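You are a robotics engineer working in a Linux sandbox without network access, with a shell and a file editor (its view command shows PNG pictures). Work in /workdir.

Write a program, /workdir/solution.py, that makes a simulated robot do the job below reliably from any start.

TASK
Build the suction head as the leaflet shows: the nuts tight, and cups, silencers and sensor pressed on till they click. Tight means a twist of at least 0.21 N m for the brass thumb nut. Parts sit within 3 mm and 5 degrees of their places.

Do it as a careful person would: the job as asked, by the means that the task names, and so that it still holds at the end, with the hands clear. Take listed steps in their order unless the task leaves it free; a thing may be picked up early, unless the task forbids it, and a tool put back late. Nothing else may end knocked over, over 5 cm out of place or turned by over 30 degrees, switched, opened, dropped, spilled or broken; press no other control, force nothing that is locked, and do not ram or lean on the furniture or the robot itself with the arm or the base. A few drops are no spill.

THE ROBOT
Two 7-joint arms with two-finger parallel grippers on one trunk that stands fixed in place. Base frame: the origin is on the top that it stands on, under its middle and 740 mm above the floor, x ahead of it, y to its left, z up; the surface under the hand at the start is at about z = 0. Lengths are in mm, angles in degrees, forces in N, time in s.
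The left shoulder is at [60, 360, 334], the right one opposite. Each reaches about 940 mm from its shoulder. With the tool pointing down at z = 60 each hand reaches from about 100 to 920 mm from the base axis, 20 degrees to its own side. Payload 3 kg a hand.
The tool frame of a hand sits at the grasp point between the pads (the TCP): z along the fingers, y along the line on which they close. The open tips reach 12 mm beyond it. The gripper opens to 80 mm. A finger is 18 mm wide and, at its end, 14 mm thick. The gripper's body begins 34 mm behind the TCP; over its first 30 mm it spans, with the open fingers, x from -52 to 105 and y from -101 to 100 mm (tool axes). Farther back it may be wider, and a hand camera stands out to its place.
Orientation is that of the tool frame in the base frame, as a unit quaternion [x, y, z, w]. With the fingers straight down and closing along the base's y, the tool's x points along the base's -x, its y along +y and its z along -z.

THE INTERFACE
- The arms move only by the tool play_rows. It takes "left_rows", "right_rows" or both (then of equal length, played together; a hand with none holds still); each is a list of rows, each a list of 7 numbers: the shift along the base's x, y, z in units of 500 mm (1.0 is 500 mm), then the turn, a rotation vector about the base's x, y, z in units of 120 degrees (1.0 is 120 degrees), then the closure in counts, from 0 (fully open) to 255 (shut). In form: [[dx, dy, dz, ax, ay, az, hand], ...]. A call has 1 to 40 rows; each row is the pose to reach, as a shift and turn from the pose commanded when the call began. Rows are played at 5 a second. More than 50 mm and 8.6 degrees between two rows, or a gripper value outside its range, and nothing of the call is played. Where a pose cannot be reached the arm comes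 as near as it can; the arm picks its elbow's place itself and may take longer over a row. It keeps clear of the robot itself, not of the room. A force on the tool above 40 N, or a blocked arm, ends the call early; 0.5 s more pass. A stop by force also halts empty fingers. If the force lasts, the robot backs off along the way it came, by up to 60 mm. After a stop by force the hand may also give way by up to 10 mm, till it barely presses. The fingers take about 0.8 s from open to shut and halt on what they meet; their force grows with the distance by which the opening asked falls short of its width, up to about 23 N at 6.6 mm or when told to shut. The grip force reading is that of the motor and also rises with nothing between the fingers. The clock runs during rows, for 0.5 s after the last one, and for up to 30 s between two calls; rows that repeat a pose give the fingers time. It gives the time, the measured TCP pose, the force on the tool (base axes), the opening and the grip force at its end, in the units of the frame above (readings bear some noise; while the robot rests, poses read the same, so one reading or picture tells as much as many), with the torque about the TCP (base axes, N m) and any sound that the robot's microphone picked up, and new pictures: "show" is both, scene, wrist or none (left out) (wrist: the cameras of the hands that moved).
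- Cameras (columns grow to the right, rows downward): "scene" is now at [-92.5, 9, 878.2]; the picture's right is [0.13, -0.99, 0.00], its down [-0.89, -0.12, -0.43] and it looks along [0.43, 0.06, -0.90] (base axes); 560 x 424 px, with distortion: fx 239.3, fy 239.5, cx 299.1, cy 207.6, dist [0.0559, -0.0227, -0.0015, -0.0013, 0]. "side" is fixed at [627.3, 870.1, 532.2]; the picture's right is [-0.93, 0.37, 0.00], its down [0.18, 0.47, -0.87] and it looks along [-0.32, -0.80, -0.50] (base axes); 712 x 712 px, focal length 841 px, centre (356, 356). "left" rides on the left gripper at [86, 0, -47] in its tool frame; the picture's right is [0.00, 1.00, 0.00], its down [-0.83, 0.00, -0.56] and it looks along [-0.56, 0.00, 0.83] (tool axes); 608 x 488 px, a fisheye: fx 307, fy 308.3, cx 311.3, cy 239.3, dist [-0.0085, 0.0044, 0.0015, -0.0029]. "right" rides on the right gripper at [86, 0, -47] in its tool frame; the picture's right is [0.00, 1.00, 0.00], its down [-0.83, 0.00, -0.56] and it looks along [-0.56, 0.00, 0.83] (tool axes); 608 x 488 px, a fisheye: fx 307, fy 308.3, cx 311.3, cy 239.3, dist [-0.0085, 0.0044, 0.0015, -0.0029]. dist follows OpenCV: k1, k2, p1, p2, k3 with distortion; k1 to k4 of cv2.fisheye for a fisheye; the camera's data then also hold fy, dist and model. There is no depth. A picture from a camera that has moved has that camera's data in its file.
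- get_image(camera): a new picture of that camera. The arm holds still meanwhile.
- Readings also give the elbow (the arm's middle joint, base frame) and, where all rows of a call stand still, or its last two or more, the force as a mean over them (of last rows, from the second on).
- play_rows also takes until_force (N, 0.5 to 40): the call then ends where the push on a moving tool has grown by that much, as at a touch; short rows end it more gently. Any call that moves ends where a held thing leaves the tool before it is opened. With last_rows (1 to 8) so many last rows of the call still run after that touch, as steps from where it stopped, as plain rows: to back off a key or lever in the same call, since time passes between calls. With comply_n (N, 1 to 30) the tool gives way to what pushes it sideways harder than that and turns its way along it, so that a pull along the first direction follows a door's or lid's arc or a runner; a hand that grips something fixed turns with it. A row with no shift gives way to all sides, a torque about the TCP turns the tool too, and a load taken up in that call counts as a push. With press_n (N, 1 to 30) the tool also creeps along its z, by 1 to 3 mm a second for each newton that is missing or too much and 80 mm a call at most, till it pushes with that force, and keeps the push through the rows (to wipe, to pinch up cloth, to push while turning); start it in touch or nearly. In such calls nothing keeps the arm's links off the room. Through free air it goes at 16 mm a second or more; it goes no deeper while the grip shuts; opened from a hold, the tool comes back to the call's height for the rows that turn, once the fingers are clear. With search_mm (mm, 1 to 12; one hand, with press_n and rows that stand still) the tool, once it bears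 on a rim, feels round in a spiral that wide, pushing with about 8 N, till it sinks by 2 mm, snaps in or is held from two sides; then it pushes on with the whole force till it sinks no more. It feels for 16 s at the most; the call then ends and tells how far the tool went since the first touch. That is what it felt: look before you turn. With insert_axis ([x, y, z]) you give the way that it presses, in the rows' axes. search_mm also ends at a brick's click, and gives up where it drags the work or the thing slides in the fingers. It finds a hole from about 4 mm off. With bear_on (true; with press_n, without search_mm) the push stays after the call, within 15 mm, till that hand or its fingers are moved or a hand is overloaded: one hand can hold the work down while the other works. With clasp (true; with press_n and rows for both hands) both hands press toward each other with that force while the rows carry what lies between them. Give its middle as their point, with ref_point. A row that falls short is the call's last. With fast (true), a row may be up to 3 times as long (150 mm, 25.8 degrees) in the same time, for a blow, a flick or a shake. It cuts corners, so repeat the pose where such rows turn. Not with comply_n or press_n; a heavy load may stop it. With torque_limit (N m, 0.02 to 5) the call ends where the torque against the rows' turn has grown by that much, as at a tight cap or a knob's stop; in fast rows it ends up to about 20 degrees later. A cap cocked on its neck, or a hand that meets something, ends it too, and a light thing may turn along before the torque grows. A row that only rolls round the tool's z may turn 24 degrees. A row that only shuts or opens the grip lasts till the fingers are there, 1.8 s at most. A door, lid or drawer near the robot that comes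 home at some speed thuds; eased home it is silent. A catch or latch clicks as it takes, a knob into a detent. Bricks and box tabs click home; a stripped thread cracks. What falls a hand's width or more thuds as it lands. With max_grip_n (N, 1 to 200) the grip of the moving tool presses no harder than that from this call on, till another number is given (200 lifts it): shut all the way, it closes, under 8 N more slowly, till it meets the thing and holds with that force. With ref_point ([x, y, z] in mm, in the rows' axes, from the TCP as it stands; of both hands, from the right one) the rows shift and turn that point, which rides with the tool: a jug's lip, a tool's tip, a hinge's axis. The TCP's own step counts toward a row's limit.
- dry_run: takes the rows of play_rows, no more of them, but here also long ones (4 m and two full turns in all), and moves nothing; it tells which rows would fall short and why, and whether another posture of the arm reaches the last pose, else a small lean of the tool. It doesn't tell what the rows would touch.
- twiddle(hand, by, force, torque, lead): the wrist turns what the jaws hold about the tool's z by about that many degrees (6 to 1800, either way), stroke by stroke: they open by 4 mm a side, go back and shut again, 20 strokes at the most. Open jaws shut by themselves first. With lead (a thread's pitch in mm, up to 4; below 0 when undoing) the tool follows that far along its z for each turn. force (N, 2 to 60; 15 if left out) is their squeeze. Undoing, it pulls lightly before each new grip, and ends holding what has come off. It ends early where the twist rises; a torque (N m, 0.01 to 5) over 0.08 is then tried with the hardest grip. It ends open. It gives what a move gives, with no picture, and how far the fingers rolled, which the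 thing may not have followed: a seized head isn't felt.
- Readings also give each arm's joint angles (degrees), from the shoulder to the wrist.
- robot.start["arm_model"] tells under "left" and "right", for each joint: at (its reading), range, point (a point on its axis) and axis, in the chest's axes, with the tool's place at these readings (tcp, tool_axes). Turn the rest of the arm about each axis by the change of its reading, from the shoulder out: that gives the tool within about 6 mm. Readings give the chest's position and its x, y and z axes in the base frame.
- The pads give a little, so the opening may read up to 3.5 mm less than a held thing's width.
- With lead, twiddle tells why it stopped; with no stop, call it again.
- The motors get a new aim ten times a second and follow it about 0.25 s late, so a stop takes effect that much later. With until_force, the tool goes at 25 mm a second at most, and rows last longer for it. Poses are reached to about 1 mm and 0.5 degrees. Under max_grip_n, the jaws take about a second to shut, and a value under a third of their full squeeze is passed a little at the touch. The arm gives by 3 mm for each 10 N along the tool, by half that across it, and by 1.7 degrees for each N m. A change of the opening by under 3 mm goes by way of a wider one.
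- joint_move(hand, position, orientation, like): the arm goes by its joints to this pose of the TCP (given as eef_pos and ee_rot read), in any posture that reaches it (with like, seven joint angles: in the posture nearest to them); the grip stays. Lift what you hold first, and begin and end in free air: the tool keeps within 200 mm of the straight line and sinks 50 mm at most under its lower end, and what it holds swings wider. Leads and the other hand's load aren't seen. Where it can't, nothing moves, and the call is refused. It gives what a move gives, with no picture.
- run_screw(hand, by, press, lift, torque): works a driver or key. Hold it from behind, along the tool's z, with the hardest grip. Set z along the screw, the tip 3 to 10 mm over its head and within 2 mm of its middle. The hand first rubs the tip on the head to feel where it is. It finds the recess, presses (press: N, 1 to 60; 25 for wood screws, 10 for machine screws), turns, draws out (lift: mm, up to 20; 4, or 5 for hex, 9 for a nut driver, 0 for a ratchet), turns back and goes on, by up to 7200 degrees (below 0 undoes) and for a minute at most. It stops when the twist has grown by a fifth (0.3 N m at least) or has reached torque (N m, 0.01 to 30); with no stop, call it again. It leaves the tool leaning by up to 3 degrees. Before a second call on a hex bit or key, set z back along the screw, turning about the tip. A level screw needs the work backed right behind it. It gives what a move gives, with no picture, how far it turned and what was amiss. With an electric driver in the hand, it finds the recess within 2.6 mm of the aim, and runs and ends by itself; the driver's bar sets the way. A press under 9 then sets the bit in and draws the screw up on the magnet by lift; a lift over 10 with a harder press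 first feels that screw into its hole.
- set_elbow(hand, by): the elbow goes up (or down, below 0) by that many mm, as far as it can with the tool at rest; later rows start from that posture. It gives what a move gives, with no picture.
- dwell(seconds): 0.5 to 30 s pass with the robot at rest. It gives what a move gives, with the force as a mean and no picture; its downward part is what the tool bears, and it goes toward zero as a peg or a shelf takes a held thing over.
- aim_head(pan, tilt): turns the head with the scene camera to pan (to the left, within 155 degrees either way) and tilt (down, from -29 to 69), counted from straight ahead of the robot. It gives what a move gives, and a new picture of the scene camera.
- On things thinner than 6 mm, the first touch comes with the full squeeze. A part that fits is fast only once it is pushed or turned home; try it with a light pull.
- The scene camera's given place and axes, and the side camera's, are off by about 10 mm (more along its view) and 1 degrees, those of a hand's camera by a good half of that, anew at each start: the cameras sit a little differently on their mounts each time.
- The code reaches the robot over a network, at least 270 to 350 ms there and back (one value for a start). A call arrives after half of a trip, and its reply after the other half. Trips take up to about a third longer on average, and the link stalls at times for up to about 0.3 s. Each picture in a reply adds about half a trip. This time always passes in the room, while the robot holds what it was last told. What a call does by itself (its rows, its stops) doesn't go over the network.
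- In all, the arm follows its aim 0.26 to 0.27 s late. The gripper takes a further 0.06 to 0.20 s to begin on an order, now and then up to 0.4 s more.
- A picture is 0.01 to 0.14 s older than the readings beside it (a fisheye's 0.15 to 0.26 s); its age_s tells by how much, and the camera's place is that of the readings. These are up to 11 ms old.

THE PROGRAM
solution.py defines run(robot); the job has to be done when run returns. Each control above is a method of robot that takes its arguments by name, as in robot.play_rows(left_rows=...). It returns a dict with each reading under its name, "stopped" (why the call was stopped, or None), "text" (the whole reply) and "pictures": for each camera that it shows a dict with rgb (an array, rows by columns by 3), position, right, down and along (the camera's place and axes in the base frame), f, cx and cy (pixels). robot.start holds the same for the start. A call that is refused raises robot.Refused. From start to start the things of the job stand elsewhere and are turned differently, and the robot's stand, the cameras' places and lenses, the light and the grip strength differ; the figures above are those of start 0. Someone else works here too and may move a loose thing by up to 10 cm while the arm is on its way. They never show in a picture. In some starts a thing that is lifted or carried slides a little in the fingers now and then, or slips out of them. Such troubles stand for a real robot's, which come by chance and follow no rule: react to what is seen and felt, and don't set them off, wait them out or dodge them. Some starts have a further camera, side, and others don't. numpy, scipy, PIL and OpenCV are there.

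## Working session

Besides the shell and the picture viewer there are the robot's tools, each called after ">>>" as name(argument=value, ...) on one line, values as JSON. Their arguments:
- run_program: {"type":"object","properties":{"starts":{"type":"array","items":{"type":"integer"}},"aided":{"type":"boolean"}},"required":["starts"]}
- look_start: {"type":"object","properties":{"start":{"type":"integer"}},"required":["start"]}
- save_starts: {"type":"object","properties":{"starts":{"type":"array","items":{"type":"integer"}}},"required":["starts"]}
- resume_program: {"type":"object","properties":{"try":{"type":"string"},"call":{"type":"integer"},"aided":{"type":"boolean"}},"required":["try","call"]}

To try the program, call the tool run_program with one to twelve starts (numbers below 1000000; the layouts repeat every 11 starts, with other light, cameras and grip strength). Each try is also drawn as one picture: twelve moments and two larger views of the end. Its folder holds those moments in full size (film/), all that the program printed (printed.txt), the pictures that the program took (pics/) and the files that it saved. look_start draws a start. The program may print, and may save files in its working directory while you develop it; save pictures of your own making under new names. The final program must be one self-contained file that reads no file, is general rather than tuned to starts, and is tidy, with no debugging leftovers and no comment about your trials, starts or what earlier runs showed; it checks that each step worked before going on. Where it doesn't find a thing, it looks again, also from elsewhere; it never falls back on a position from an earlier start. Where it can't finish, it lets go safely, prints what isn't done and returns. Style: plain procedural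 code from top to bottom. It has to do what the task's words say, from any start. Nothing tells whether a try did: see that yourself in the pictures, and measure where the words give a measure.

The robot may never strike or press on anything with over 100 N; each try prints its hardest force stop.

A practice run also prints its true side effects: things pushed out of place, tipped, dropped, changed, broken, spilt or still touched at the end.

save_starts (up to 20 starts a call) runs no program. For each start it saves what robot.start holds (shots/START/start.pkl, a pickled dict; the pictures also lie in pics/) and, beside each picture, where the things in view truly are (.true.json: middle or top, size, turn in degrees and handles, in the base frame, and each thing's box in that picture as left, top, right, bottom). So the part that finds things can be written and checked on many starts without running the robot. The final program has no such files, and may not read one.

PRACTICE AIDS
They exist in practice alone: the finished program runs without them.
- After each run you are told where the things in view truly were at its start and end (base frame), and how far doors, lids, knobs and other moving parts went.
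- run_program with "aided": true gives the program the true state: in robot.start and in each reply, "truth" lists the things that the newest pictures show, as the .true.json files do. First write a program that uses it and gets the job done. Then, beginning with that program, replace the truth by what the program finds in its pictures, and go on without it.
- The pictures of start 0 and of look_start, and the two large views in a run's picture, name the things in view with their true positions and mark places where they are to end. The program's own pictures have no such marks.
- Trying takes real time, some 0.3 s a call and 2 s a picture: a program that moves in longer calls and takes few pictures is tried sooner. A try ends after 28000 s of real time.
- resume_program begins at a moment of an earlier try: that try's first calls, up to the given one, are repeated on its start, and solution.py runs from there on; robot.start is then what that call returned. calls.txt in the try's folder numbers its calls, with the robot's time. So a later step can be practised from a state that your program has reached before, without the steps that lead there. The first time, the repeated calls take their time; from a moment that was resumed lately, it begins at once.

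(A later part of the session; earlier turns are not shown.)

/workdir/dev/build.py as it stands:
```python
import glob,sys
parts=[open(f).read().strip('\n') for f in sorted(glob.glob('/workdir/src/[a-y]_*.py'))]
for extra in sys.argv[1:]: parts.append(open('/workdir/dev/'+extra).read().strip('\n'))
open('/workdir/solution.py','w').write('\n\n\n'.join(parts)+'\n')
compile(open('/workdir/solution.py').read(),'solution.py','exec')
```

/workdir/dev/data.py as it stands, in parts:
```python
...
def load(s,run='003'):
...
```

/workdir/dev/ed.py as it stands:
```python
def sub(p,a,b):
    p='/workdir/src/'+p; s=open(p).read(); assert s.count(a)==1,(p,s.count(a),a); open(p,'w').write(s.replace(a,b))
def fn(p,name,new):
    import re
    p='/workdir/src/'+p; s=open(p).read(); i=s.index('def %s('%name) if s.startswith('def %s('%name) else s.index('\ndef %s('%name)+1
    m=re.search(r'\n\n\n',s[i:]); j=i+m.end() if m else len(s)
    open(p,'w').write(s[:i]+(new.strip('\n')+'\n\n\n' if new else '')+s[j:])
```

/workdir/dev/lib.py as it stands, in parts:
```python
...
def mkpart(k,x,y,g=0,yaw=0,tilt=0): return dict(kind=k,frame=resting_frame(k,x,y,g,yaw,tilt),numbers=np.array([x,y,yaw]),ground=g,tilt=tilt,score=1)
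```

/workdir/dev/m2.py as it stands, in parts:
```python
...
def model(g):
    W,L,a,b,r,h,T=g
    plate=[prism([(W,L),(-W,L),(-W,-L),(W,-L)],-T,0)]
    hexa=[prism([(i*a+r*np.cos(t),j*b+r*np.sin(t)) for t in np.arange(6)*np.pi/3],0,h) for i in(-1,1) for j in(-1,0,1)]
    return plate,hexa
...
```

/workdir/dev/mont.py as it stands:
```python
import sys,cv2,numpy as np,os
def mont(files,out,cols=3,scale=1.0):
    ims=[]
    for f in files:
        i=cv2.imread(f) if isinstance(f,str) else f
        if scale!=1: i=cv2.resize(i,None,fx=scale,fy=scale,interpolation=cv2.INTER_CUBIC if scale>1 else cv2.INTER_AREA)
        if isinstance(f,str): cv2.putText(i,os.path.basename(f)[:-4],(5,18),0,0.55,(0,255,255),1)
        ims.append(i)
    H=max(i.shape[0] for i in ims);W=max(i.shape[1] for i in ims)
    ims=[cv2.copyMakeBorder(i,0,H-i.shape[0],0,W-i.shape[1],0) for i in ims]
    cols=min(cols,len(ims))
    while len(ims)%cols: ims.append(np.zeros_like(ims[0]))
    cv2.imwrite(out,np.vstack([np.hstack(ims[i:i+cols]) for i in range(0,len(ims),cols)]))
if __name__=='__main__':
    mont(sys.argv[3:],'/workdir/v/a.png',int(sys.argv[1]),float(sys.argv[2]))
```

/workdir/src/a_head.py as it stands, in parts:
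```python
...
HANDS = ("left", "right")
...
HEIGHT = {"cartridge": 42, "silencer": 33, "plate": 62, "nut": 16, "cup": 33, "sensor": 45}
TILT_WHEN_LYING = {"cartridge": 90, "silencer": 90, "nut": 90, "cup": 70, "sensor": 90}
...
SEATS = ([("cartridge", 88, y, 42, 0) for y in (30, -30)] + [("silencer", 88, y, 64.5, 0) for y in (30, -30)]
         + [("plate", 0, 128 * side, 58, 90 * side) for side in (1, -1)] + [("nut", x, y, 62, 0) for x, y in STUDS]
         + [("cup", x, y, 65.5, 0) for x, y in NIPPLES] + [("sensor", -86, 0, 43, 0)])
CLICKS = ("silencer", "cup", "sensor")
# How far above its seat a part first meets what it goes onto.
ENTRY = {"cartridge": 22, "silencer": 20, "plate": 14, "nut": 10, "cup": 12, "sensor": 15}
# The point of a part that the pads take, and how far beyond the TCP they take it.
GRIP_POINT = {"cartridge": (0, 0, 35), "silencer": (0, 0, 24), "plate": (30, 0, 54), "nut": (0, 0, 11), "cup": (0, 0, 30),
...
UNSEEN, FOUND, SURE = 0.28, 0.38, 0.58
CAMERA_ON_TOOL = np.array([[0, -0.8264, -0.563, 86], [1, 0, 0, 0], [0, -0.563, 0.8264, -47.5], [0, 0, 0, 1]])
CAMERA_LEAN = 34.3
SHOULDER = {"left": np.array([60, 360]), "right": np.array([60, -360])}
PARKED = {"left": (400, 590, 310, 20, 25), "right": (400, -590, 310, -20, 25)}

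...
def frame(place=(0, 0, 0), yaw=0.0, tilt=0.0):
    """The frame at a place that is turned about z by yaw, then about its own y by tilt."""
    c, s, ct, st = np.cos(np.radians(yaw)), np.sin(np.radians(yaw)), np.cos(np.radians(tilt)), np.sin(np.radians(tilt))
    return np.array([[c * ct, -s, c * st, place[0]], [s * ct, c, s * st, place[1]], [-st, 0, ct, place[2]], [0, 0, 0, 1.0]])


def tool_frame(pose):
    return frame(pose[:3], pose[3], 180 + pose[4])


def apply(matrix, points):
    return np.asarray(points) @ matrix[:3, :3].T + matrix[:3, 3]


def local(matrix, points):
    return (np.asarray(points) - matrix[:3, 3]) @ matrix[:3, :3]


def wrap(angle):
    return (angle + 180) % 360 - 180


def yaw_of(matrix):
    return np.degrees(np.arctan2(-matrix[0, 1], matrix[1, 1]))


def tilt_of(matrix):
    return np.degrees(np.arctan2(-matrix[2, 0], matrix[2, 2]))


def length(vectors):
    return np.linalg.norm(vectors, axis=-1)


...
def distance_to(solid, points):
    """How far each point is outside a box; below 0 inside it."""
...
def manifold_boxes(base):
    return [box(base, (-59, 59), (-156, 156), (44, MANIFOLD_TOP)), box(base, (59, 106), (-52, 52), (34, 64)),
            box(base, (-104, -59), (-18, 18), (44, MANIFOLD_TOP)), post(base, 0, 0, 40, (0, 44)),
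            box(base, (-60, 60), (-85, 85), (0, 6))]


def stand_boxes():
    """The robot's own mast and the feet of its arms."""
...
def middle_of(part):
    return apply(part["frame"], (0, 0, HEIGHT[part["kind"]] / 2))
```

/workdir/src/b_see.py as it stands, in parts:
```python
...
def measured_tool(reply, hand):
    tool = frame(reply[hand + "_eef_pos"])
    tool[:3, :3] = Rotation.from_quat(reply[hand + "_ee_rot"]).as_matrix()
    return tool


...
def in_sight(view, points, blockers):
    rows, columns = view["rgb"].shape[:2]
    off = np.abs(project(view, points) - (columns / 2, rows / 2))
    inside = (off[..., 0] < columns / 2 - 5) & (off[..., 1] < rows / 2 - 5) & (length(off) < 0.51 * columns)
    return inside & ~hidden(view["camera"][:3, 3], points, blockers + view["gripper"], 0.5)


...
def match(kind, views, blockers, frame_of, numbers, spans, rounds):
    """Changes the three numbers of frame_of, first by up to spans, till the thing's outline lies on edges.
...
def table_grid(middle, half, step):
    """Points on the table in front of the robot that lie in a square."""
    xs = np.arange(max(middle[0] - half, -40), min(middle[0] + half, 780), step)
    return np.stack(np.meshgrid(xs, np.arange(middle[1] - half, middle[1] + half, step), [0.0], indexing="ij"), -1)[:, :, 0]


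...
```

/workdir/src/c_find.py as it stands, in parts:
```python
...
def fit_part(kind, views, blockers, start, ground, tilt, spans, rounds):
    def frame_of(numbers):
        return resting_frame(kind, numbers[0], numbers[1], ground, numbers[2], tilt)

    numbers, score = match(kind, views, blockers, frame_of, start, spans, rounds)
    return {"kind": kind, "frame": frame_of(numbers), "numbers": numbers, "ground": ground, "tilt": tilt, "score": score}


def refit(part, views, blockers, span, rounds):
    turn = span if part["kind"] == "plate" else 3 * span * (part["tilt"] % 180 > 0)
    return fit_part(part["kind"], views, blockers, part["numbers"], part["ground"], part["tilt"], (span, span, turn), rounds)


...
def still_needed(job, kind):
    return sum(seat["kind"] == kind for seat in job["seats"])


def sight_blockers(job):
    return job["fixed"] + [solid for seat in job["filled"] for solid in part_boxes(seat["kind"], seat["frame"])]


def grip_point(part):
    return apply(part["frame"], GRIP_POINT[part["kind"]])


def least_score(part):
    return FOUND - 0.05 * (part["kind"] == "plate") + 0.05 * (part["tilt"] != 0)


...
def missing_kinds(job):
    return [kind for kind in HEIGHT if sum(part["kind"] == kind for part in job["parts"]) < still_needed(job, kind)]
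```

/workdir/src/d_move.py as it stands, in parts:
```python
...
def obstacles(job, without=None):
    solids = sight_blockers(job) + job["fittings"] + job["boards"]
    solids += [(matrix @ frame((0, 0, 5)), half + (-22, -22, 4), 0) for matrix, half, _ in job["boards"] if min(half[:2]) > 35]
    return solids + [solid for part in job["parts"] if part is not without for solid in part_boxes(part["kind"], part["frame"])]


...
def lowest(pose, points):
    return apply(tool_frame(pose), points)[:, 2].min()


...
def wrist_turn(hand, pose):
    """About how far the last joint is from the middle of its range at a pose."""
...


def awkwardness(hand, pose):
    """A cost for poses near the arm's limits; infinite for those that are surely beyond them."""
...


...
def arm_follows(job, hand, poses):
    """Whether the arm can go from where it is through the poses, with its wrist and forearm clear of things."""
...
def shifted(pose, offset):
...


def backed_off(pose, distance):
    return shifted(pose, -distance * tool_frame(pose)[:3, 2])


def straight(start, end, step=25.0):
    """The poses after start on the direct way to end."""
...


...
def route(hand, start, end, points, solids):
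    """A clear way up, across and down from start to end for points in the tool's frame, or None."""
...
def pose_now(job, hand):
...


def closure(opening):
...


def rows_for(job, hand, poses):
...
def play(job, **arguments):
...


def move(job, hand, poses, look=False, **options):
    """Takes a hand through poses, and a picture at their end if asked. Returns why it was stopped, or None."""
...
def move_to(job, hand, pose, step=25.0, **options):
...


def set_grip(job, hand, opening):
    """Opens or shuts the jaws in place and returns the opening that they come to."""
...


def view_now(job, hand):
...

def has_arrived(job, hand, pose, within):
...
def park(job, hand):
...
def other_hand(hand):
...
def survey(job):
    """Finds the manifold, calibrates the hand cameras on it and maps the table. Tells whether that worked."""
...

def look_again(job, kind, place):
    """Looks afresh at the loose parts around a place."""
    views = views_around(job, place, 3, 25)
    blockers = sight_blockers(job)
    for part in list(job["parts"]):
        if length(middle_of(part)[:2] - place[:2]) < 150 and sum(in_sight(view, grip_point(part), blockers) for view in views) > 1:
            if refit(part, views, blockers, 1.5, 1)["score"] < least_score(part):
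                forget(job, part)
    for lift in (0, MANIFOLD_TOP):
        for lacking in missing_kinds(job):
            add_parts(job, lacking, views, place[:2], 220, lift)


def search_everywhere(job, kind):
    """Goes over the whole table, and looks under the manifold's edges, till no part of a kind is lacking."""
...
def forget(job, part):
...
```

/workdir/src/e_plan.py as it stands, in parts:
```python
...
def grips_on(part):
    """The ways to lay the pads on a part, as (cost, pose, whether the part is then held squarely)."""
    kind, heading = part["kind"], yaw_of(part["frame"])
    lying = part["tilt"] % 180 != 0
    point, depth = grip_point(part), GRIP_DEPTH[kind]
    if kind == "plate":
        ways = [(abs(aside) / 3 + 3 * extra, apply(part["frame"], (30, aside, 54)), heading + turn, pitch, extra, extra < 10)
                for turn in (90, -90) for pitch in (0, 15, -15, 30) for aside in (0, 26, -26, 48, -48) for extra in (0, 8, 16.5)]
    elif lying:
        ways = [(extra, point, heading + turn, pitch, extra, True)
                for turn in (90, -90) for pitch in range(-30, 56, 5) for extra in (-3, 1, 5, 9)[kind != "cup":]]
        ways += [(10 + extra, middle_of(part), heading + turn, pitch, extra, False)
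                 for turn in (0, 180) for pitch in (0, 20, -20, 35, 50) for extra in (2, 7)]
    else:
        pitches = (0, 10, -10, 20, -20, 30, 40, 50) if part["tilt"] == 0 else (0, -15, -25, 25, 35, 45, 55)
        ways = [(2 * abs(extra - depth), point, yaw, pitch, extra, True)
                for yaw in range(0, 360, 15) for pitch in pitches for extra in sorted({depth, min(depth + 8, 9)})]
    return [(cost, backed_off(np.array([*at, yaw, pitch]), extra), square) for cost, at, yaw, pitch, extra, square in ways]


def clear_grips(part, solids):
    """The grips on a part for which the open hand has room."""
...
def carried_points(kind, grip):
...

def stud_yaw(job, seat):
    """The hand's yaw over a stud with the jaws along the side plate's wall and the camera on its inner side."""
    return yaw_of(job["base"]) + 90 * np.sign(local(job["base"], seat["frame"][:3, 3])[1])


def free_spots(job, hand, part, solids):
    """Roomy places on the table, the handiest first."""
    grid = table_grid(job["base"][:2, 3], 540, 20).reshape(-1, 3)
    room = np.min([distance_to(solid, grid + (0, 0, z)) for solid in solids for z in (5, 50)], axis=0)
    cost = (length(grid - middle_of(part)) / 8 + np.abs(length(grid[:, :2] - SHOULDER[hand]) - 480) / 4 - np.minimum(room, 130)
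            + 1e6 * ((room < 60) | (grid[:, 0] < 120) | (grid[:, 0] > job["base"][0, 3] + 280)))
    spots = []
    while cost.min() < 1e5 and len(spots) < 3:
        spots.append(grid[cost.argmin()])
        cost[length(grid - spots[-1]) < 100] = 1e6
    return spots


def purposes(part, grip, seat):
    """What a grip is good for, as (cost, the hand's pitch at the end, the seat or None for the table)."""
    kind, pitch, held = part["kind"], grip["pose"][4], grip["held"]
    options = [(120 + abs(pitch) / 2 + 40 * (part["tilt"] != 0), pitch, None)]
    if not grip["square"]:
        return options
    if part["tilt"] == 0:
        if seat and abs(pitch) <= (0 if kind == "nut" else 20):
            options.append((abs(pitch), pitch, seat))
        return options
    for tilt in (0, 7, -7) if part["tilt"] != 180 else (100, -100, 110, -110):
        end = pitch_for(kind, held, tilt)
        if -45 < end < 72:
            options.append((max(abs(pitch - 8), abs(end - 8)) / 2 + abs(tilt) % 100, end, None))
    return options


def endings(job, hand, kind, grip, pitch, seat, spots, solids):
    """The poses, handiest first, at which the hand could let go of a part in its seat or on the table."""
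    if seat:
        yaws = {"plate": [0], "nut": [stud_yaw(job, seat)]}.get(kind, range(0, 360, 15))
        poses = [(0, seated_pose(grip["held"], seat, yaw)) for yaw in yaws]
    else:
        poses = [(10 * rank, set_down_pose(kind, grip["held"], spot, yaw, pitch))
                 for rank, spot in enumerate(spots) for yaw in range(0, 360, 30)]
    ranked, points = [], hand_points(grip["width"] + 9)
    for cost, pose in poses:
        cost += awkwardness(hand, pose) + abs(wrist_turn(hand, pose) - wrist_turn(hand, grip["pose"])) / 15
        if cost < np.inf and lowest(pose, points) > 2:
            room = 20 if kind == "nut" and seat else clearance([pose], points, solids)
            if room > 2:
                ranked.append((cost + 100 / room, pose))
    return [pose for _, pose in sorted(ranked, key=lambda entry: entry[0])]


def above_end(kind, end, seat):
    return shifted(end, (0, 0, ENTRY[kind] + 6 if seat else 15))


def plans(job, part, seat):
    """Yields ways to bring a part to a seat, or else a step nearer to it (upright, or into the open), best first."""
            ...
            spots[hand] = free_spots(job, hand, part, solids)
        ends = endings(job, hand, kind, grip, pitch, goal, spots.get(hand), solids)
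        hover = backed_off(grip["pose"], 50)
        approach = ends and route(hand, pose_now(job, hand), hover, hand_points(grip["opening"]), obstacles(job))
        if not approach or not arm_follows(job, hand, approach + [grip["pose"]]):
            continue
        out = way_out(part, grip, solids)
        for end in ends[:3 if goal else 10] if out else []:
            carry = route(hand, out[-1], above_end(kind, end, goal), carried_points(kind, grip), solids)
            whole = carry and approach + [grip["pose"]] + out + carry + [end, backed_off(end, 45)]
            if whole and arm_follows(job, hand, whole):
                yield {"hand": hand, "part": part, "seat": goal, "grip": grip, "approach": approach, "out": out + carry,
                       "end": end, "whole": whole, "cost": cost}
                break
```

```bash
cd /workdir/dev; python - <<'EOF'
import pickle
out,_,_=pickle.load(open('/workdir/runs/013_start3/reach.pkl','rb'))
print([t for *_,t in out if 'REFUSED' in t][:3])
EOF
PYTHONPATH=/workdir/dev python - <<'EOF'
from ed import *
sub('e_plan.py','''                for turn in (90, -90) for pitch in range(-30, 56, 5)''','''                for turn in (0, 180) for pitch in range(-30, 56, 5)''')
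sub('e_plan.py','''                 for turn in (0, 180) for pitch in (0, 20, -20, 35, 50)''','''                 for turn in (90, -90) for pitch in (0, 20, -20, 35, 50)''')
sub('e_plan.py','for extra in (0, 8, 16.5)]','for extra in (0, 8, 18.5)]')
sub('e_plan.py','options.append((abs(pitch), pitch, seat))','options.append((1.5 * abs(pitch), pitch, seat))')
fn('e_plan.py','stud_yaw','')
sub('e_plan.py','''"nut": [stud_yaw(job, seat)]}''','''"nut": yaw_of(job["base"]) + STROKE / 2 + np.array([90, -90])}''')
sub('e_plan.py','''        cost += awkwardness(hand, pose) + abs(wrist_turn(hand, pose) - wrist_turn(hand, grip["pose"])) / 15
''','''        cost += awkwardness(hand, pose) + abs(wrist_turn(hand, pose) - wrist_turn(hand, grip["pose"])) / 15
        if kind == "nut" and seat and wrist_turn(hand, pose) - STROKE < -155:
            continue
''')
sub('e_plan.py','''            whole = carry and approach + [grip["pose"]] + out + carry + [end, backed_off(end, 45)]
            if whole and arm_follows(job, hand, whole):
                yield {"hand": hand, "part": part, "seat": goal, "grip": grip, "approach": approach, "out": out + carry,
                       "end": end, "whole": whole, "cost": cost}
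''','''            finish = [end] + [turned(end, -STROKE)] * (kind == "nut" and bool(goal))
            if carry and arm_follows(job, hand, approach + [grip["pose"]] + out + carry + finish):
                yield {"hand": hand, "seat": goal, "grip": grip, "approach": approach, "carry": out + carry, "finish": finish, "cost": cost}
''')
fn('e_plan.py','above_end','')
sub('e_plan.py','above_end(kind, end, goal)','shifted(end, (0, 0, HOVER))')
fn('e_plan.py','free_spots','''
def free_spots(job, hand, place, solids):
    """Roomy spots on the table near a place, the handiest first."""
    grid = table_grid(job["base"][:2, 3], 500, 20).reshape(-1, 3)
    room = np.min([distance_to(solid, grid + (0, 0, z)) for solid in solids for z in (5, 50)], axis=0)
    cost = (length(grid - place) / 8 + np.abs(length(grid[:, :2] - SHOULDER[hand]) - 480) / 4 - np.minimum(room, 130)
            + 1e6 * ((room < 60) | (grid[:, 0] < 150) | (grid[:, 0] > job["base"][0, 3] + 280) | (length(grid - place) < 50)))
    spots = []
    while cost.min() < 1e5 and len(spots) < 3:
        spots.append(grid[cost.argmin()])
        cost[length(grid - spots[-1]) < 100] = 1e6
    return spots
''')
sub('e_plan.py','free_spots(job, hand, part, solids)','free_spots(job, hand, middle_of(part), solids)')
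sub('a_head.py','''# How far above its seat a part first meets what it goes onto.
ENTRY = {"cartridge": 22, "silencer": 20, "plate": 14, "nut": 10, "cup": 12, "sensor": 15}
''','''# How far above its seat a part is brought before it is lowered, and how far the side plate's wall lets the hand turn a nut.
HOVER, STROKE = 30, 80
''')
sub('d_move.py','''def backed_off(''','''def turned(pose, angle):
    return np.asarray(pose, float) + (0, 0, 0, angle, 0)


def backed_off(''')
EOF
cat > /workdir/src/f_do.py <<'EOF'
# ---------------------------------------------------------------- taking and setting down

def in_reach(job, plan):
    """Asks the robot whether the hand can go the whole way of a plan."""
    hand, poses = plan["hand"], []
    for way, ends in ((plan["approach"], [plan["grip"]["pose"]]), (plan["carry"], plan["finish"])):
        poses += way[::-(len(way) // 18 + 1)][::-1] + ends
    try:
        return hand + " hand would fall short" not in job["robot"].dry_run(**{hand + "_rows": rows_for(job, hand, poses)})
    except job["robot"].Refused:
        return False


def choose_plan(job, part, seat):
    for plan in itertools.islice(plans(job, part, seat), 40):
        park(job, other_hand(plan["hand"]))
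        if in_reach(job, plan):
            return plan
    return None


def holds(job, hand, grip):
    return max(grip["width"] - 5, 2) < job["reply"][hand + "_opening"] < grip["width"] + 2.5


def let_go(job, hand, grip):
    """Opens the jaws, draws the hand back and returns its view from there."""
    set_grip(job, hand, grip["width"] + 9)
    move_to(job, hand, backed_off(pose_now(job, hand), 45), step=15, look=True)
    return view_now(job, hand)


def take(job, part, plan):
    """Goes to a part, makes sure of its place and grips it. Tells whether the hand then holds it."""
    hand, grip = plan["hand"], plan["grip"]
    job["opening"][hand] = grip["opening"]
    if move(job, hand, plan["approach"], look=True) or not has_arrived(job, hand, plan["approach"][-1], 5):
        job["failed"].append(grip["pose"])
        return False
    view, blockers, before = view_now(job, hand), sight_blockers(job), part["frame"]
    if in_sight(view, grip_point(part), blockers):
        seen = refit(part, [view], blockers, 6, 4)
        if seen["score"] < least_score(part):
            look_again(job, part)
            return False
        part.update(seen)
    change = part["frame"] @ np.linalg.inv(before)
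    pose = np.r_[apply(change, grip["pose"][:3]), grip["pose"][3] + yaw_of(change), grip["pose"][4]]
    if length(pose[:3] - grip["pose"][:3]) > 3 or abs(yaw_of(change)) > 5:
        return False
    move_to(job, hand, backed_off(pose, -2 * (part["kind"] == "plate" and not grip["square"])), step=5, until_force=6)
    if has_arrived(job, hand, pose, 3):
        set_grip(job, hand, 0)
        if holds(job, hand, grip):
            forget(job, part)
            return True
        set_grip(job, hand, grip["opening"])
    move_to(job, hand, plan["approach"][-1], step=15)
    job["failed"].append(grip["pose"])
    look_again(job, part)
    return False


def set_down(job, hand, kind, grip, end):
    """Lowers a held part onto the table, lets go of it and notes where it is."""
    move_to(job, hand, shifted(end, (0, 0, -4)), step=3, until_force=2.5)
    view = let_go(job, hand, grip)
    matrix = tool_frame(end) @ grip["held"]
    x, y, _ = apply(matrix, (0, 0, HEIGHT[kind] / 2))
    part = fit_part(kind, [view], sight_blockers(job), (x, y, yaw_of(matrix)), 0, 0, (8, 8, 5 * (kind == "plate")), 4)
    job["parts"].append(part)
    if part["score"] < SURE or matrix[2, 2] < 0.9:
        look_again(job, part)


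def put_aside(job, hand, kind, grip):
    """Takes a held part up from where it did not go in, and sets it down on the table."""
    move_to(job, hand, shifted(pose_now(job, hand), (0, 0, HOVER)), step=10)
    here, solids = pose_now(job, hand), obstacles(job)
    spots = free_spots(job, hand, here[:3], solids)
    for end in endings(job, hand, kind, dict(grip, pose=here), here[4], None, spots, solids):
        way = route(hand, here, shifted(end, (0, 0, HOVER)), carried_points(kind, grip), solids)
        if way and arm_follows(job, hand, way + [end]):
            if not move(job, hand, way) and holds(job, hand, grip):
                return set_down(job, hand, kind, grip, end)
            break
    return find_dropped(job, hand, kind, grip)


def find_dropped(job, hand, kind, grip):
    """Ends a carry that went wrong: sets down what the hand may still hold, and looks for the part."""
    here = pose_now(job, hand)
    if job["reply"][hand + "_opening"] > 2:
        move_to(job, hand, shifted(here, (0, 0, -lowest(here, carried_points(kind, grip)))), step=5, until_force=3)
        let_go(job, hand, grip)
    look_again(job, {"kind": kind, "frame": frame((here[0], here[1], 0))})


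# ---------------------------------------------------------------- fitting the parts

def has_clicked(job):
    return job["sounds"].rfind("snap") > job["sounds"].rfind("pop")


def feel_in(job, hand, force, width):
    """Feels around for the way in, and pushes the held part home."""
    play(job, press_n=force, search_mm=width, insert_axis=[0, 0, -1], **{hand + "_rows": [[0, 0, 0, 0, 0, 0, 255]] * 10})


def resists_pull(job, hand):
    here = pose_now(job, hand)
    return bool(move_to(job, hand, shifted(here, (0, 0, 4)), step=0.7, until_force=3)) and has_arrived(job, hand, here, 1.5)


def press_in(job, hand, kind, end):
    """Lowers a held part into its seat and presses it home. Tells whether it went in."""
    def is_home():
        off = pose_now(job, hand)[:3] - end[:3]
        return has_clicked(job) if kind in CLICKS else abs(off[2]) < 2.5 and length(off[:2]) < 5

    job["sounds"] = ""
    move_to(job, hand, shifted(end, (0, 0, -3)), step=4, until_force=5)
    for width in (4, 7):
        if not is_home():
            feel_in(job, hand, 14, width)
    return is_home()


def start_thread(job, hand, stud, end):
    """Sets a held nut on its stud and gives it a first turn. Tells whether the thread took."""
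    for width in (3, 5):
        move_to(job, hand, np.r_[end[:2], OVER_WALL, end[3:]], step=3, until_force=4)
        feel_in(job, hand, 8, width)
        here = pose_now(job, hand)
        if here[2] < OVER_WALL:
            return False
        turn = [np.r_[apply(frame(stud, angle), here[:3] - stud - (0, 0, 1)), here[3] + angle, here[4]]
                for angle in np.linspace(0, -STROKE, 12)]
        if not move(job, hand, turn, torque_limit=0.2) and resists_pull(job, hand):
            return True
        move_to(job, hand, shifted(end, (0, 0, 18)))
    return False


def nut_strokes(job, hand, start, angle, rows, count, limit):
    """Turns a nut in strokes that each begin at a pose. Tells whether the twist grew by the limit."""
    job["opening"][hand] = 0
    forth = rows_for(job, hand, [turned(start, -share * angle) for share in np.linspace(0, 1, rows + 1)])
    back = [row[:6] + [closure(NUT_OPENING)] for row in forth[::-1]]
    return "torque" in (play(job, torque_limit=limit, **{hand + "_rows": forth + (back + forth) * (count - 1)}) or "")


def new_hold(job, hand, pose):
    """Opens the jaws around a nut and brings them to a pose: up first, then round, then down."""
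    set_grip(job, hand, NUT_OPENING)
    here = pose_now(job, hand)
    top = max(here[2], pose[2])
    first, last = np.r_[pose[:2], top, here[3], 0], np.r_[pose[:2], top, pose[3:]]
    move(job, hand, [first] + straight(first, last) + [last, pose] * int(top > pose[2] + 1))


def tighten(job, hand, stud, along_wall):
    """Runs a started nut down its stud and tightens it. Tells whether it is then tight and down on the plate."""
    start = np.array([*stud[:2], OVER_WALL, along_wall + STROKE / 2, 0])
    x, y, _ = local(job["base"], stud)
    for _ in range(14):
        new_hold(job, hand, start)
        if nut_strokes(job, hand, start, STROKE, 4, 4, 0.15):
            for limit in (0.32, 0.3, 0.27):
                deep = np.array([*stud[:2], BESIDE_WALL, along_wall + 8 * np.sign(x * y) + 18, 0])
                new_hold(job, hand, deep)
                if nut_strokes(job, hand, deep, 36, 9, 1, limit):
                    above = np.array([*stud[:2], stud[2] + HEIGHT["nut"] + 24, along_wall, 0])
                    new_hold(job, hand, above)
                    set_grip(job, hand, 10)
                    move_to(job, hand, shifted(above, (0, 0, -14)), step=2, until_force=3)
                    return abs(pose_now(job, hand)[2] - FINGERTIPS - stud[2] - HEIGHT["nut"]) < 1.5
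        elif job["reply"][hand + "_opening"] < 20:
            break
    return False


def is_seen_in(job, view, seat):
    """Whether a view bears out that a part sits in a seat."""
    def frame_of(numbers):
        return seat["frame"] @ frame(numbers)

    return match(seat["kind"], [view], sight_blockers(job), frame_of, (0, 0, 0), (1, 1, 1), 2)[1] > UNSEEN


def bring(job, part, seat):
    """Has one go at bringing a part to a seat, or a step nearer to it. Tells whether there was a way to try."""
    plan = choose_plan(job, part, seat)
    if not plan or not take(job, part, plan):
        return bool(plan)
    kind, hand, grip, seat, end = part["kind"], plan["hand"], plan["grip"], plan["seat"], plan["finish"][0]
    if move(job, hand, plan["carry"], look=True) or not holds(job, hand, grip):
        find_dropped(job, hand, kind, grip)
    elif not seat:
        set_down(job, hand, kind, grip, end)
    elif not (start_thread(job, hand, seat["frame"][:3, 3], end) if kind == "nut" else press_in(job, hand, kind, end)):
        put_aside(job, hand, kind, grip)
    else:
        tight = kind != "nut" or tighten(job, hand, seat["frame"][:3, 3], end[3] - STROKE / 2)
        if is_seen_in(job, let_go(job, hand, grip), seat) and tight:
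            job["seats"] = [other for other in job["seats"] if other is not seat]
            job["filled"].append(seat)
        else:
            look_again(job, seat)
    return True


# ---------------------------------------------------------------- the whole job

def clear_the_way(job):
    """Moves into the open the loose parts that the hand could not get at once the earlier ones are on."""
    for part in list(job["parts"]):
        near = min(distance_to(solid, middle_of(part)) for solid in manifold_boxes(job["base"])) < 130
        if near and not part.get("stays free") and any(part is other for other in job["parts"]):
            earlier = list(HEIGHT)[:list(HEIGHT).index(part["kind"]) + 1]
            later = dict(job, filled=job["filled"] + [seat for seat in job["seats"] if seat["kind"] in earlier],
                         parts=[other for other in job["parts"] if other["kind"] not in earlier[:-1]])
            part["stays free"] = any(plans(later, part, None))
            if not part["stays free"]:
                bring(job, part, None)


def fit_all(job, kind):
    """Fills the seats of one kind, from the side of the hand that is at work."""
    for _ in range(6 + 4 * still_needed(job, kind)):
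        if not still_needed(job, kind):
            return
        if not any(part["kind"] == kind for part in job["parts"]):
            search_everywhere(job, kind)
        clear_the_way(job)
        from_left = has_arrived(job, "right", np.array(PARKED["right"]), 20)
        parts, seats = (sorted((thing for thing in job[things] if thing["kind"] == kind), key=lambda thing: thing["frame"][1, 3],
                               reverse=bool(from_left)) for things in ("parts", "seats"))
        if not any(bring(job, part, seats[0]) for part in parts):
            return


def arm_models(start):
    return {hand: {"at": np.array(model["at"]), "low": np.array(model["range"])[:, 0], "high": np.array(model["range"])[:, 1],
                   "points": np.array(model["point"]) + start["chest position"], "axes": np.array(model["axis"]),
                   "tool": measured_tool(start, hand)} for hand, model in start["arm_model"].items()}


def run(robot):
    job = {"robot": robot, "reply": robot.start, "sounds": "", "arms": arm_models(robot.start),
           "opening": {hand: 80 for hand in HANDS}, "mounts": {hand: np.zeros(6) for hand in HANDS},
           "fixed": stand_boxes(), "fittings": [], "boards": [], "parts": [], "failed": [],
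           "seats": [{"kind": seat[0]} for seat in SEATS], "filled": []}
    if survey(job):
        for kind in HEIGHT:
            fit_all(job, kind)
            if still_needed(job, kind):
                break
    for hand in HANDS:
        park(job, hand)
    undone = ["%d x %s" % (still_needed(job, kind), kind) for kind in HEIGHT if still_needed(job, kind)]
    print("Not fitted: " + ", ".join(undone) if undone else "The suction head is built.")
EOF
PYTHONPATH=/workdir/dev python - <<'EOF'
from ed import *
sub('a_head.py','''HOVER, STROKE = 30, 80
''','''HOVER, STROKE = 30, 80
# Heights of the TCP at a nut, with the gripper's body over the wall and beside it, and the opening that frees the nut.
OVER_WALL, BESIDE_WALL, NUT_OPENING = 88, 83.5, 35
''')
sub('a_head.py','CAMERA_LEAN = 34.3\n','CAMERA_LEAN = 34.3\nFINGERTIPS = 12\n')
sub('d_move.py','''def look_again(job, kind, place):
    """Looks afresh at the loose parts around a place."""
    views''','''def look_again(job, lost):
    """Looks afresh at the loose parts around where one was thought to be."""
    forget(job, lost)
    place = middle_of(lost)
    views''')
EOF
cat > /workdir/dev/x_log.py <<'EOF'
import pickle as _pk, time as _tm, traceback as _tb
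_L={'calls':[],'n':0,'job':None,'depth':0}
def _say(*a): print(*a,file=open('log.txt','a'))
def _s(x):
    if isinstance(x,dict):
        if 'robot' in x: return ''
        if 'kind' in x and 'frame' in x: return '%s@%s%s%s'%(x['kind'],np.round(middle_of(x),1).tolist(),' t%d'%x['tilt'] if x.get('tilt') else '',' s%.2f'%x['score'] if 'score' in x else '')
        if 'approach' in x: return 'plan(%s %s grip %s end %s)'%(x['hand'],'seat' if x['seat'] else 'table',np.round(x['grip']['pose'],1).tolist(),np.round(x['finish'][0],1).tolist())
        return ''
    if isinstance(x,np.ndarray): return str(np.round(x,1).tolist()) if x.size<8 else ''
    if isinstance(x,(float,np.floating)): return '%.2f'%x
    if isinstance(x,(tuple,list)): return '('+' '.join(_s(y) for y in x[:8])+')'
    return str(x)
class _Proxy:
    def __init__(s,r): s.r=r; s.start=r.start; s.Refused=r.Refused; s.keep('start',{},r.start)
    def keep(s,name,kw,r):
        q={k:v for k,v in r.items() if k not in('pictures','text')}; q['pictures']={c:{k:v for k,v in p.items() if k!='rgb'} for c,p in r.get('pictures',{}).items()}
        _L['calls'].append((_L['n'],name,kw,q))
    def __getattr__(s,name):
        def f(**kw):
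            _L['n']+=1
            try: r=getattr(s.r,name)(**kw)
            except s.Refused as e: _say('  '*_L['depth']+'#%d'%_L['n'],name,'REFUSED',e); raise
            s.keep(name,kw,r); h='left' if 'left_rows' in kw else 'right'
            o={k:v for k,v in kw.items() if not k.endswith('_rows') and k not in('show','insert_axis')}
            if name=='play_rows':
                T=measured_tool(r,h)
                _say('  '*_L['depth']+'#%d t%.0f'%(_L['n'],r['time_s']),h[0],len(kw[h+'_rows']),o or '',r[h+'_eef_pos'],'%.1f %.1f'%(yaw_of(T),wrap(tilt_of(T)-180)),'op',r[h+'_opening'],'F',r[h+'_ft_force'],(r['stopped'] or '')[11:70],r.get('heard',''),r.get('the %s tool went since the first touch'%h,''),'PIC' if r['pictures'] else '')
            elif name=='dry_run' and 'every' not in r['text']: _say('  '*_L['depth']+'#%d'%_L['n'],r['text'][:200])
            return r
        return f
def _trace(name):
    g=globals()[name]
    def f(*a,**k):
        if a and isinstance(a[0],dict) and 'robot' in a[0] and _L['job'] is None: _L['job']=a[0]
        if name=='bring': _pk.dump({k:({q:w for q,w in v.items() if q!='pictures'} if k=='reply' else v) for k,v in a[0].items() if k!='robot'},open('job%03d.pkl'%_L['n'],'wb'))
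        _say('  '*_L['depth']+'>',name,*[_s(x) for x in a]); _L['depth']+=1; t=_tm.process_time()
        try: r=g(*a,**k)
        finally: _L['depth']-=1
        _say('  '*_L['depth']+'<',name,_s(r),'cpu %.1f'%(_tm.process_time()-t) if _tm.process_time()-t>1 else '',_s(a[1]) if name=='take' else '')
        if name in('survey','look_again','search_everywhere'): _say('  '*_L['depth']+'PARTS',[_s(p) for p in a[0]['parts']],'missing',missing_kinds(a[0]))
        if name=='survey' and r: _say('BASE',a[0]['base'][:3,3],yaw_of(a[0]['base']),a[0]['mounts'])
        if name=='is_seen_in': _say('  '*_L['depth']+'SEAT',a[2]['kind'],_s(match(a[2]['kind'],[a[1]],sight_blockers(a[0]),lambda n:a[2]['frame']@frame(n),(0,0,0),(1,1,1),2)))
        return r
    globals()[name]=f
for _n in 'survey look_again search_everywhere choose_plan take set_down put_aside find_dropped press_in start_thread tighten is_seen_in bring resists_pull seen_in_hand nudge final_check'.split():
    if _n in globals(): _trace(_n)
_run=run
def run(robot):
    try: _run(_Proxy(robot))
    except BaseException: _say(_tb.format_exc()); raise
    finally: _pk.dump(_L['calls'],open('calls.pkl','wb'))
EOF
cat > t12.py <<'EOF'
from lib import *
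J=pickle.load(open('jobs2.pkl','rb'))
def bring(job,part,seat):
    kind=part['kind'];base=job['base']
    t=time.time();plan=next(plans(job,part,seat),None);dt=time.time()-t
    d='%d %s%s %s rel %s t%d y%d %.1fs '%(s,'' if seat else 'EARLY ',kind,middle_of(part).round(),local(base,middle_of(part))[:2].round(),part['tilt'],yaw_of(part['frame']),dt)
    if plan is None: print(d,'NO PLAN',len(clear_grips(part,obstacles(job,part))));return False
    end=plan['finish'][0]
    if plan['cost']>55 or not plan['seat'] or plan['grip']['pose'][4] or dt>5: print(d,plan['hand'][0],'cost %d'%plan['cost'],'grip',plan['grip']['pose'][2:].round(),'slide',(plan['carry'][5]-plan['grip']['pose'])[:2].round(),'end',end.round(),'seat' if plan['seat'] else 'table',flush=True)
    forget(job,part)
    if plan['seat']: job['seats']=[q for q in job['seats'] if q is not seat];job['filled'].append(seat)
    else:
        m=tool_frame(end)@plan['grip']['held'];c=apply(m,(0,0,HEIGHT[kind]/2));up=m[2,2]>0.9
        job['parts'].append(mkpart(kind,c[0],c[1],0,yaw_of(m) if up else np.degrees(np.arctan2(m[1,2],m[0,2])),0 if up else TILT_WHEN_LYING[kind]))
    return True
import lib;lib.bring=bring
for s in map(int,sys.argv[1].split(',')):
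    job=J[s];T0=time.time()
    for kind in HEIGHT: fit_all(job,kind)
    print(s,'total %.0f'%(time.time()-T0),[q['kind'] for q in job['seats']])
EOF
(python t12.py 1,2,3,4,5,6 > o1.txt 2>&1 & python t12.py 7,8,9,10,11 > o2.txt 2>&1; wait); cat o1.txt o2.txt | cut -c1-200
```

```text
[]
1 EARLY nut [420.  22.   8.] rel [  55. -178.] t0 y0 0.5s  r cost 145 grip [ 19. 105. -20.] slide [0. 0.] end [ 538. -183.   19.   60.  -20.] table
1 nut [314. 411.   8.] rel [-51. 211.] t0 y0 0.5s  l cost 169 grip [ 20. 270. -10.] slide [0. 0.] end [201. -99.  20. 210. -10.] table
1 nut [178. 440.   8.] rel [-188.  240.] t0 y0 0.8s  l cost 160 grip [18. 30. 40.] slide [0. 0.] end [ 200. -106.   18.  270.   40.] table
1 cup [ 85. 572.  16.] rel [-280.  372.] t0 y0 2.2s  l cost 73 grip [ 27. 300. -20.] slide [0. 0.] end [332. 199.  93. 225. -20.] seat
1 total 15 []
2 EARLY sensor [397. -19.  22.] rel [ 82. -69.] t0 y0 1.2s  NO PLAN 0
2 EARLY sensor [397. -19.  22.] rel [ 82. -69.] t0 y0 1.2s  NO PLAN 0
2 EARLY sensor [397. -19.  22.] rel [ 82. -69.] t0 y0 1.3s  NO PLAN 0
2 EARLY sensor [397. -19.  22.] rel [ 82. -69.] t0 y0 1.3s  NO PLAN 0
2 EARLY sensor [397. -19.  22.] rel [ 82. -69.] t0 y0 1.4s  NO PLAN 0
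2 EARLY sensor [397. -19.  22.] rel [ 82. -69.] t0 y0 1.5s  NO PLAN 0
2 EARLY sensor [397. -19.  22.] rel [ 82. -69.] t0 y0 1.5s  NO PLAN 0
2 nut [ 279. -438.    8.] rel [ -37. -488.] t0 y0 0.3s  r cost 144 grip [ 19. 345.  20.] slide [0. 0.] end [ 523. -450.   19.    0.   20.] table
2 EARLY sensor [397. -19.  22.] rel [ 82. -69.] t0 y0 1.4s  NO PLAN 0
2 EARLY sensor [397. -19.  22.] rel [ 82. -69.] t0 y0 1.5s  NO PLAN 0
2 EARLY sensor [397. -19.  22.] rel [ 82. -69.] t0 y0 1.5s  NO PLAN 0
2 nut [133.  33.   8.] rel [-181.  -17.] t0 y0 0.5s  l cost 73 grip [ 20. 240.   0.] slide [0. 0.] end [283. 166.  82. -50.   0.] seat
2 EARLY sensor [397. -19.  22.] rel [ 82. -69.] t0 y0 1.5s  NO PLAN 0
2 EARLY sensor [397. -19.  22.] rel [ 82. -69.] t0 y0 1.5s  NO PLAN 0
2 cup [ 41. 229.  16.] rel [-274.  179.] t0 y0 0.4s  r cost 38 grip [ 27.  90. -10.] slide [0. 0.] end [283.  -8.  93.  45. -10.] seat
2 EARLY sensor [397. -19.  22.] rel [ 82. -69.] t0 y0 1.7s  NO PLAN 0
2 cup [184. 336.  16.] rel [-131.  287.] t70 y171 0.4s  r cost 217 grip [ 22. 171. -20.] slide [0. 0.] end [ 520. -218.   22.   90.  -20.] table
2 EARLY sensor [397. -19.  22.] rel [ 82. -69.] t0 y0 1.6s  NO PLAN 0
2 cup [ 520. -230.   16.] rel [ 205. -281.] t70 y90 4.7s  r cost 60 grip [ 18. 270.   0.] slide [0. 0.] end [ 540. -286.   30.  270.   63.] table
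2 EARLY sensor [397. -19.  22.] rel [ 82. -69.] t0 y0 1.6s  NO PLAN 0
2 EARLY sensor [397. -19.  22.] rel [ 82. -69.] t0 y0 1.6s  NO PLAN 0
2 EARLY sensor [397. -19.  22.] rel [ 82. -69.] t0 y0 1.7s  NO PLAN 0
2 EARLY sensor [397. -19.  22.] rel [ 82. -69.] t0 y0 1.8s  NO PLAN 0
2 EARLY sensor [397. -19.  22.] rel [ 82. -69.] t0 y0 1.8s  NO PLAN 0
2 EARLY sensor [397. -19.  22.] rel [ 82. -69.] t0 y0 2.0s  NO PLAN 0
2 sensor [397. -19.  22.] rel [ 82. -69.] t0 y0 2.0s  NO PLAN 0
2 total 122 ['sensor']
3 nut [164. 440.   8.] rel [-201.  441.] t0 y0 0.3s  l cost 161 grip [17. 60. 50.] slide [0. 0.] end [603. 474.  17. 300.  50.] table
3 cup [413. 218.  16.] rel [ 48. 218.] t0 y0 0.9s  l cost 35 grip [ 27. 270. -10.] slide [0. 0.] end [333. -58.  93. 225. -10.] seat
3 total 16 []
4 EARLY nut [485. 140.   8.] rel [120.  40.] t0 y0 0.6s  l cost 153 grip [19.  0. 20.] slide [12.  0.] end [583. 482.  19.  30.  20.] table
4 nut [512.  31.   8.] rel [147. -69.] t0 y0 0.7s  r cost 183 grip [19. 15. 20.] slide [0. 0.] end [ 543. -280.   19.    0.   20.] table
4 cup [466. 271.  16.] rel [101. 171.] t0 y0 1.2s  l cost 41 grip [ 27. 240. -10.] slide [0. 0.] end [397.  42.  93. 225. -10.] seat
4 cup [302. 360.  16.] rel [-63. 260.] t0 y0 1.1s  r cost 59 grip [27. 75.  0.] slide [0. 0.] end [397. 100.  92.  45.   0.] seat
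4 total 18 []
5 EARLY nut [518. -40.   8.] rel [153. -40.] t0 y0 0.6s  r cost 150 grip [20. 15. 10.] slide [0. 0.] end [ 542. -400.   20.    0.   10.] table
5 silencer [ 264. -435.   16.] rel [-102. -435.] t0 y0 0.9s  r cost 50 grip [ 24. 345.  20.] slide [0. 0.] end [453. -30.  88.  45.  20.] seat
5 silencer [ 168. -424.   16.] rel [-198. -423.] t0 y0 1.2s  r cost 164 grip [ 24. 330.  50.] slide [0. 0.] end [ 440. -500.   24.    0.   50.] table
5 cup [201. 405.  16.] rel [-163.  405.] t0 y0 0.5s  r cost 56 grip [ 27. 165.   0.] slide [0. 0.] end [333.  58.  92. 120.   0.] seat
5 total 18 []
6 EARLY cup [451. -46.  16.] rel [136.  55.] t0 y0 0.9s  r cost 145 grip [27. 15. 10.] slide [0. 0.] end [ 500. -560.   27.  330.   10.] table
6 cup [116.  52.  16.] rel [-199.  152.] t0 y0 0.8s  l cost 63 grip [ 27. 180. -10.] slide [0. 0.] end [ 283. -159.   93.  225.  -10.] seat
6 cup [ 31. 224.  16.] rel [-284.  324.] t0 y0 0.4s  r cost 35 grip [ 27.  90. -10.] slide [0. 0.] end [ 283. -100.   93.   45.  -10.] seat
6 total 16 []
7 EARLY plate [370. 131.  31.] rel [  5. 131.] t0 y89 0.3s  l cost 247 grip [72. -1.  0.] slide [-30.  51.] end [552. 492.  72.  30.   0.] table
7 silencer [ 448. -133.   16.] rel [  83. -133.] t0 y0 1.2s  r cost 76 grip [ 24. 330.  20.] slide [12.  0.] end [453.  29.  88.   0.  20.] seat
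7 nut [ 208. -437.    8.] rel [-157. -437.] t0 y0 0.4s  r cost 153 grip [ 18. 330.  40.] slide [0. 0.] end [ 526. -501.   18.    0.   40.] table
7 nut [138.   4.   8.] rel [-226.    5.] t0 y0 0.4s  l cost 151 grip [ 20. 210. -10.] slide [0. 0.] end [ 161. -160.   20.  210.  -10.] table
7 nut [266. 484.   8.] rel [-99. 485.] t0 y0 0.3s  l cost 145 grip [19. 30. 20.] slide [0. 0.] end [563. 479.  19.   0.  20.] table
7 cup [ 64. 237.  16.] rel [-300.  238.] t0 y0 0.4s  r cost 49 grip [ 27.  90. -20.] slide [0. 0.] end [334.   0.  93.  45. -20.] seat
7 total 22 []
8 cartridge [ 174. -548.   21.] rel [-191. -448.] t0 y0 0.7s  r cost 148 grip [ 37. 300.  30.] slide [0. 0.] end [ 301. -601.   37.  330.   30.] table
8 nut [478.  15.   8.] rel [113. 116.] t0 y0 0.7s  l cost 79 grip [ 20. 195.   0.] slide [0. 0.] end [397.  16.  82. -50.   0.] seat
8 cup [266. 334.  16.] rel [-99. 434.] t70 y77 0.8s  l cost 71 grip [28. 78. 40.] slide [0. 0.] end [538. 236.  38.  60. -30.] table
8 sensor [ 262. -164.   22.] rel [-103.  -64.] t0 y0 1.7s  l cost 57 grip [ 33.   0. -10.] slide [0. 0.] end [ 279. -100.   76.  315.  -10.] seat
8 total 17 []
9 cartridge [ 295. -182.   21.] rel [-70. -82.] t0 y0 1.3s  l cost 95 grip [ 44.   0. -10.] slide [-12.   0.] end [452. -70.  86. 330. -10.] seat
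9 silencer [ 114. -240.   16.] rel [-251. -140.] t0 y0 0.4s  l cost 43 grip [ 24. 240. -10.] slide [0. 0.] end [453. -71.  88. 285. -10.] seat
9 nut [ 301. -498.    8.] rel [ -63. -398.] t0 y0 0.4s  r cost 139 grip [ 20. 330.  10.] slide [0. 0.] end [ 481. -581.   20.  330.   10.] table
9 total 19 []
10 cartridge [ 144. -535.   21.] rel [-220. -335.] t0 y0 1.0s  r cost 150 grip [ 37. 300.  30.] slide [0. 0.] end [ 200. -701.   37.  300.   30.] table
10 silencer [ 121. -488.   16.] rel [-243. -288.] t0 y0 0.6s  r cost 158 grip [ 24. 300.  50.] slide [0. 0.] end [ 440. -680.   24.  330.   50.] table
10 nut [ 213. -406.    8.] rel [-151. -206.] t0 y0 0.4s  l cost 79 grip [ 20. 180.   0.] slide [0. 0.] end [ 333. -316.   82.  -50.    0.] seat
10 cup [117. -18.  16.] rel [-248.  182.] t0 y0 0.6s  l cost 168 grip [ 28. 345.  50.] slide [0. 0.] end [ 161. -118.   28.  240.   50.] table
10 cup [78. 47. 16.] rel [-287.  248.] t0 y0 0.6s  r cost 184 grip [33. 75. 50.] slide [ 0. 12.] end [200. -17.  33.  90.  50.] table
10 cup [323.  63.  16.] rel [-42. 263.] t70 y-112 0.4s  r cost 100 grip [22. 68.  0.] slide [0. 0.] end [200. -21.  31.  90.  63.] table
10 cup [250. 244.  16.] rel [-115.  444.] t70 y101 0.4s  r cost 174 grip [ 18. 101.   0.] slide [0. 0.] end [546.  50.  18.  60.   0.] table
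10 cup [540.  39.  16.] rel [175. 240.] t70 y59 0.3s  l cost 35 grip [ 18. 240. -25.] slide [0. 0.] end [561. 101.  28. 240.  45.] table
10 sensor [ 459. -295.   22.] rel [ 95. -94.] t0 y0 1.8s  r cost 182 grip [ 40. 345.  30.] slide [0. 0.] end [ 422. -684.   40.  300.   30.] table
10 total 21 []
11 nut [150. 261.   8.] rel [-215.  261.] t0 y0 0.3s  r cost 62 grip [ 20. 135.   0.] slide [0. 0.] end [397. 116.  82. 130.   0.] seat
11 cup [264. 356.  24.] rel [-101.  356.] t0 y0 0.6s  r cost 58 grip [43. 75.  0.] slide [0. 0.] end [397.  58. 100. 105.   0.] seat
11 total 15 []
```

```bash
cd /workdir; python dev/build.py x_log.py
```

```text
(no output)
```

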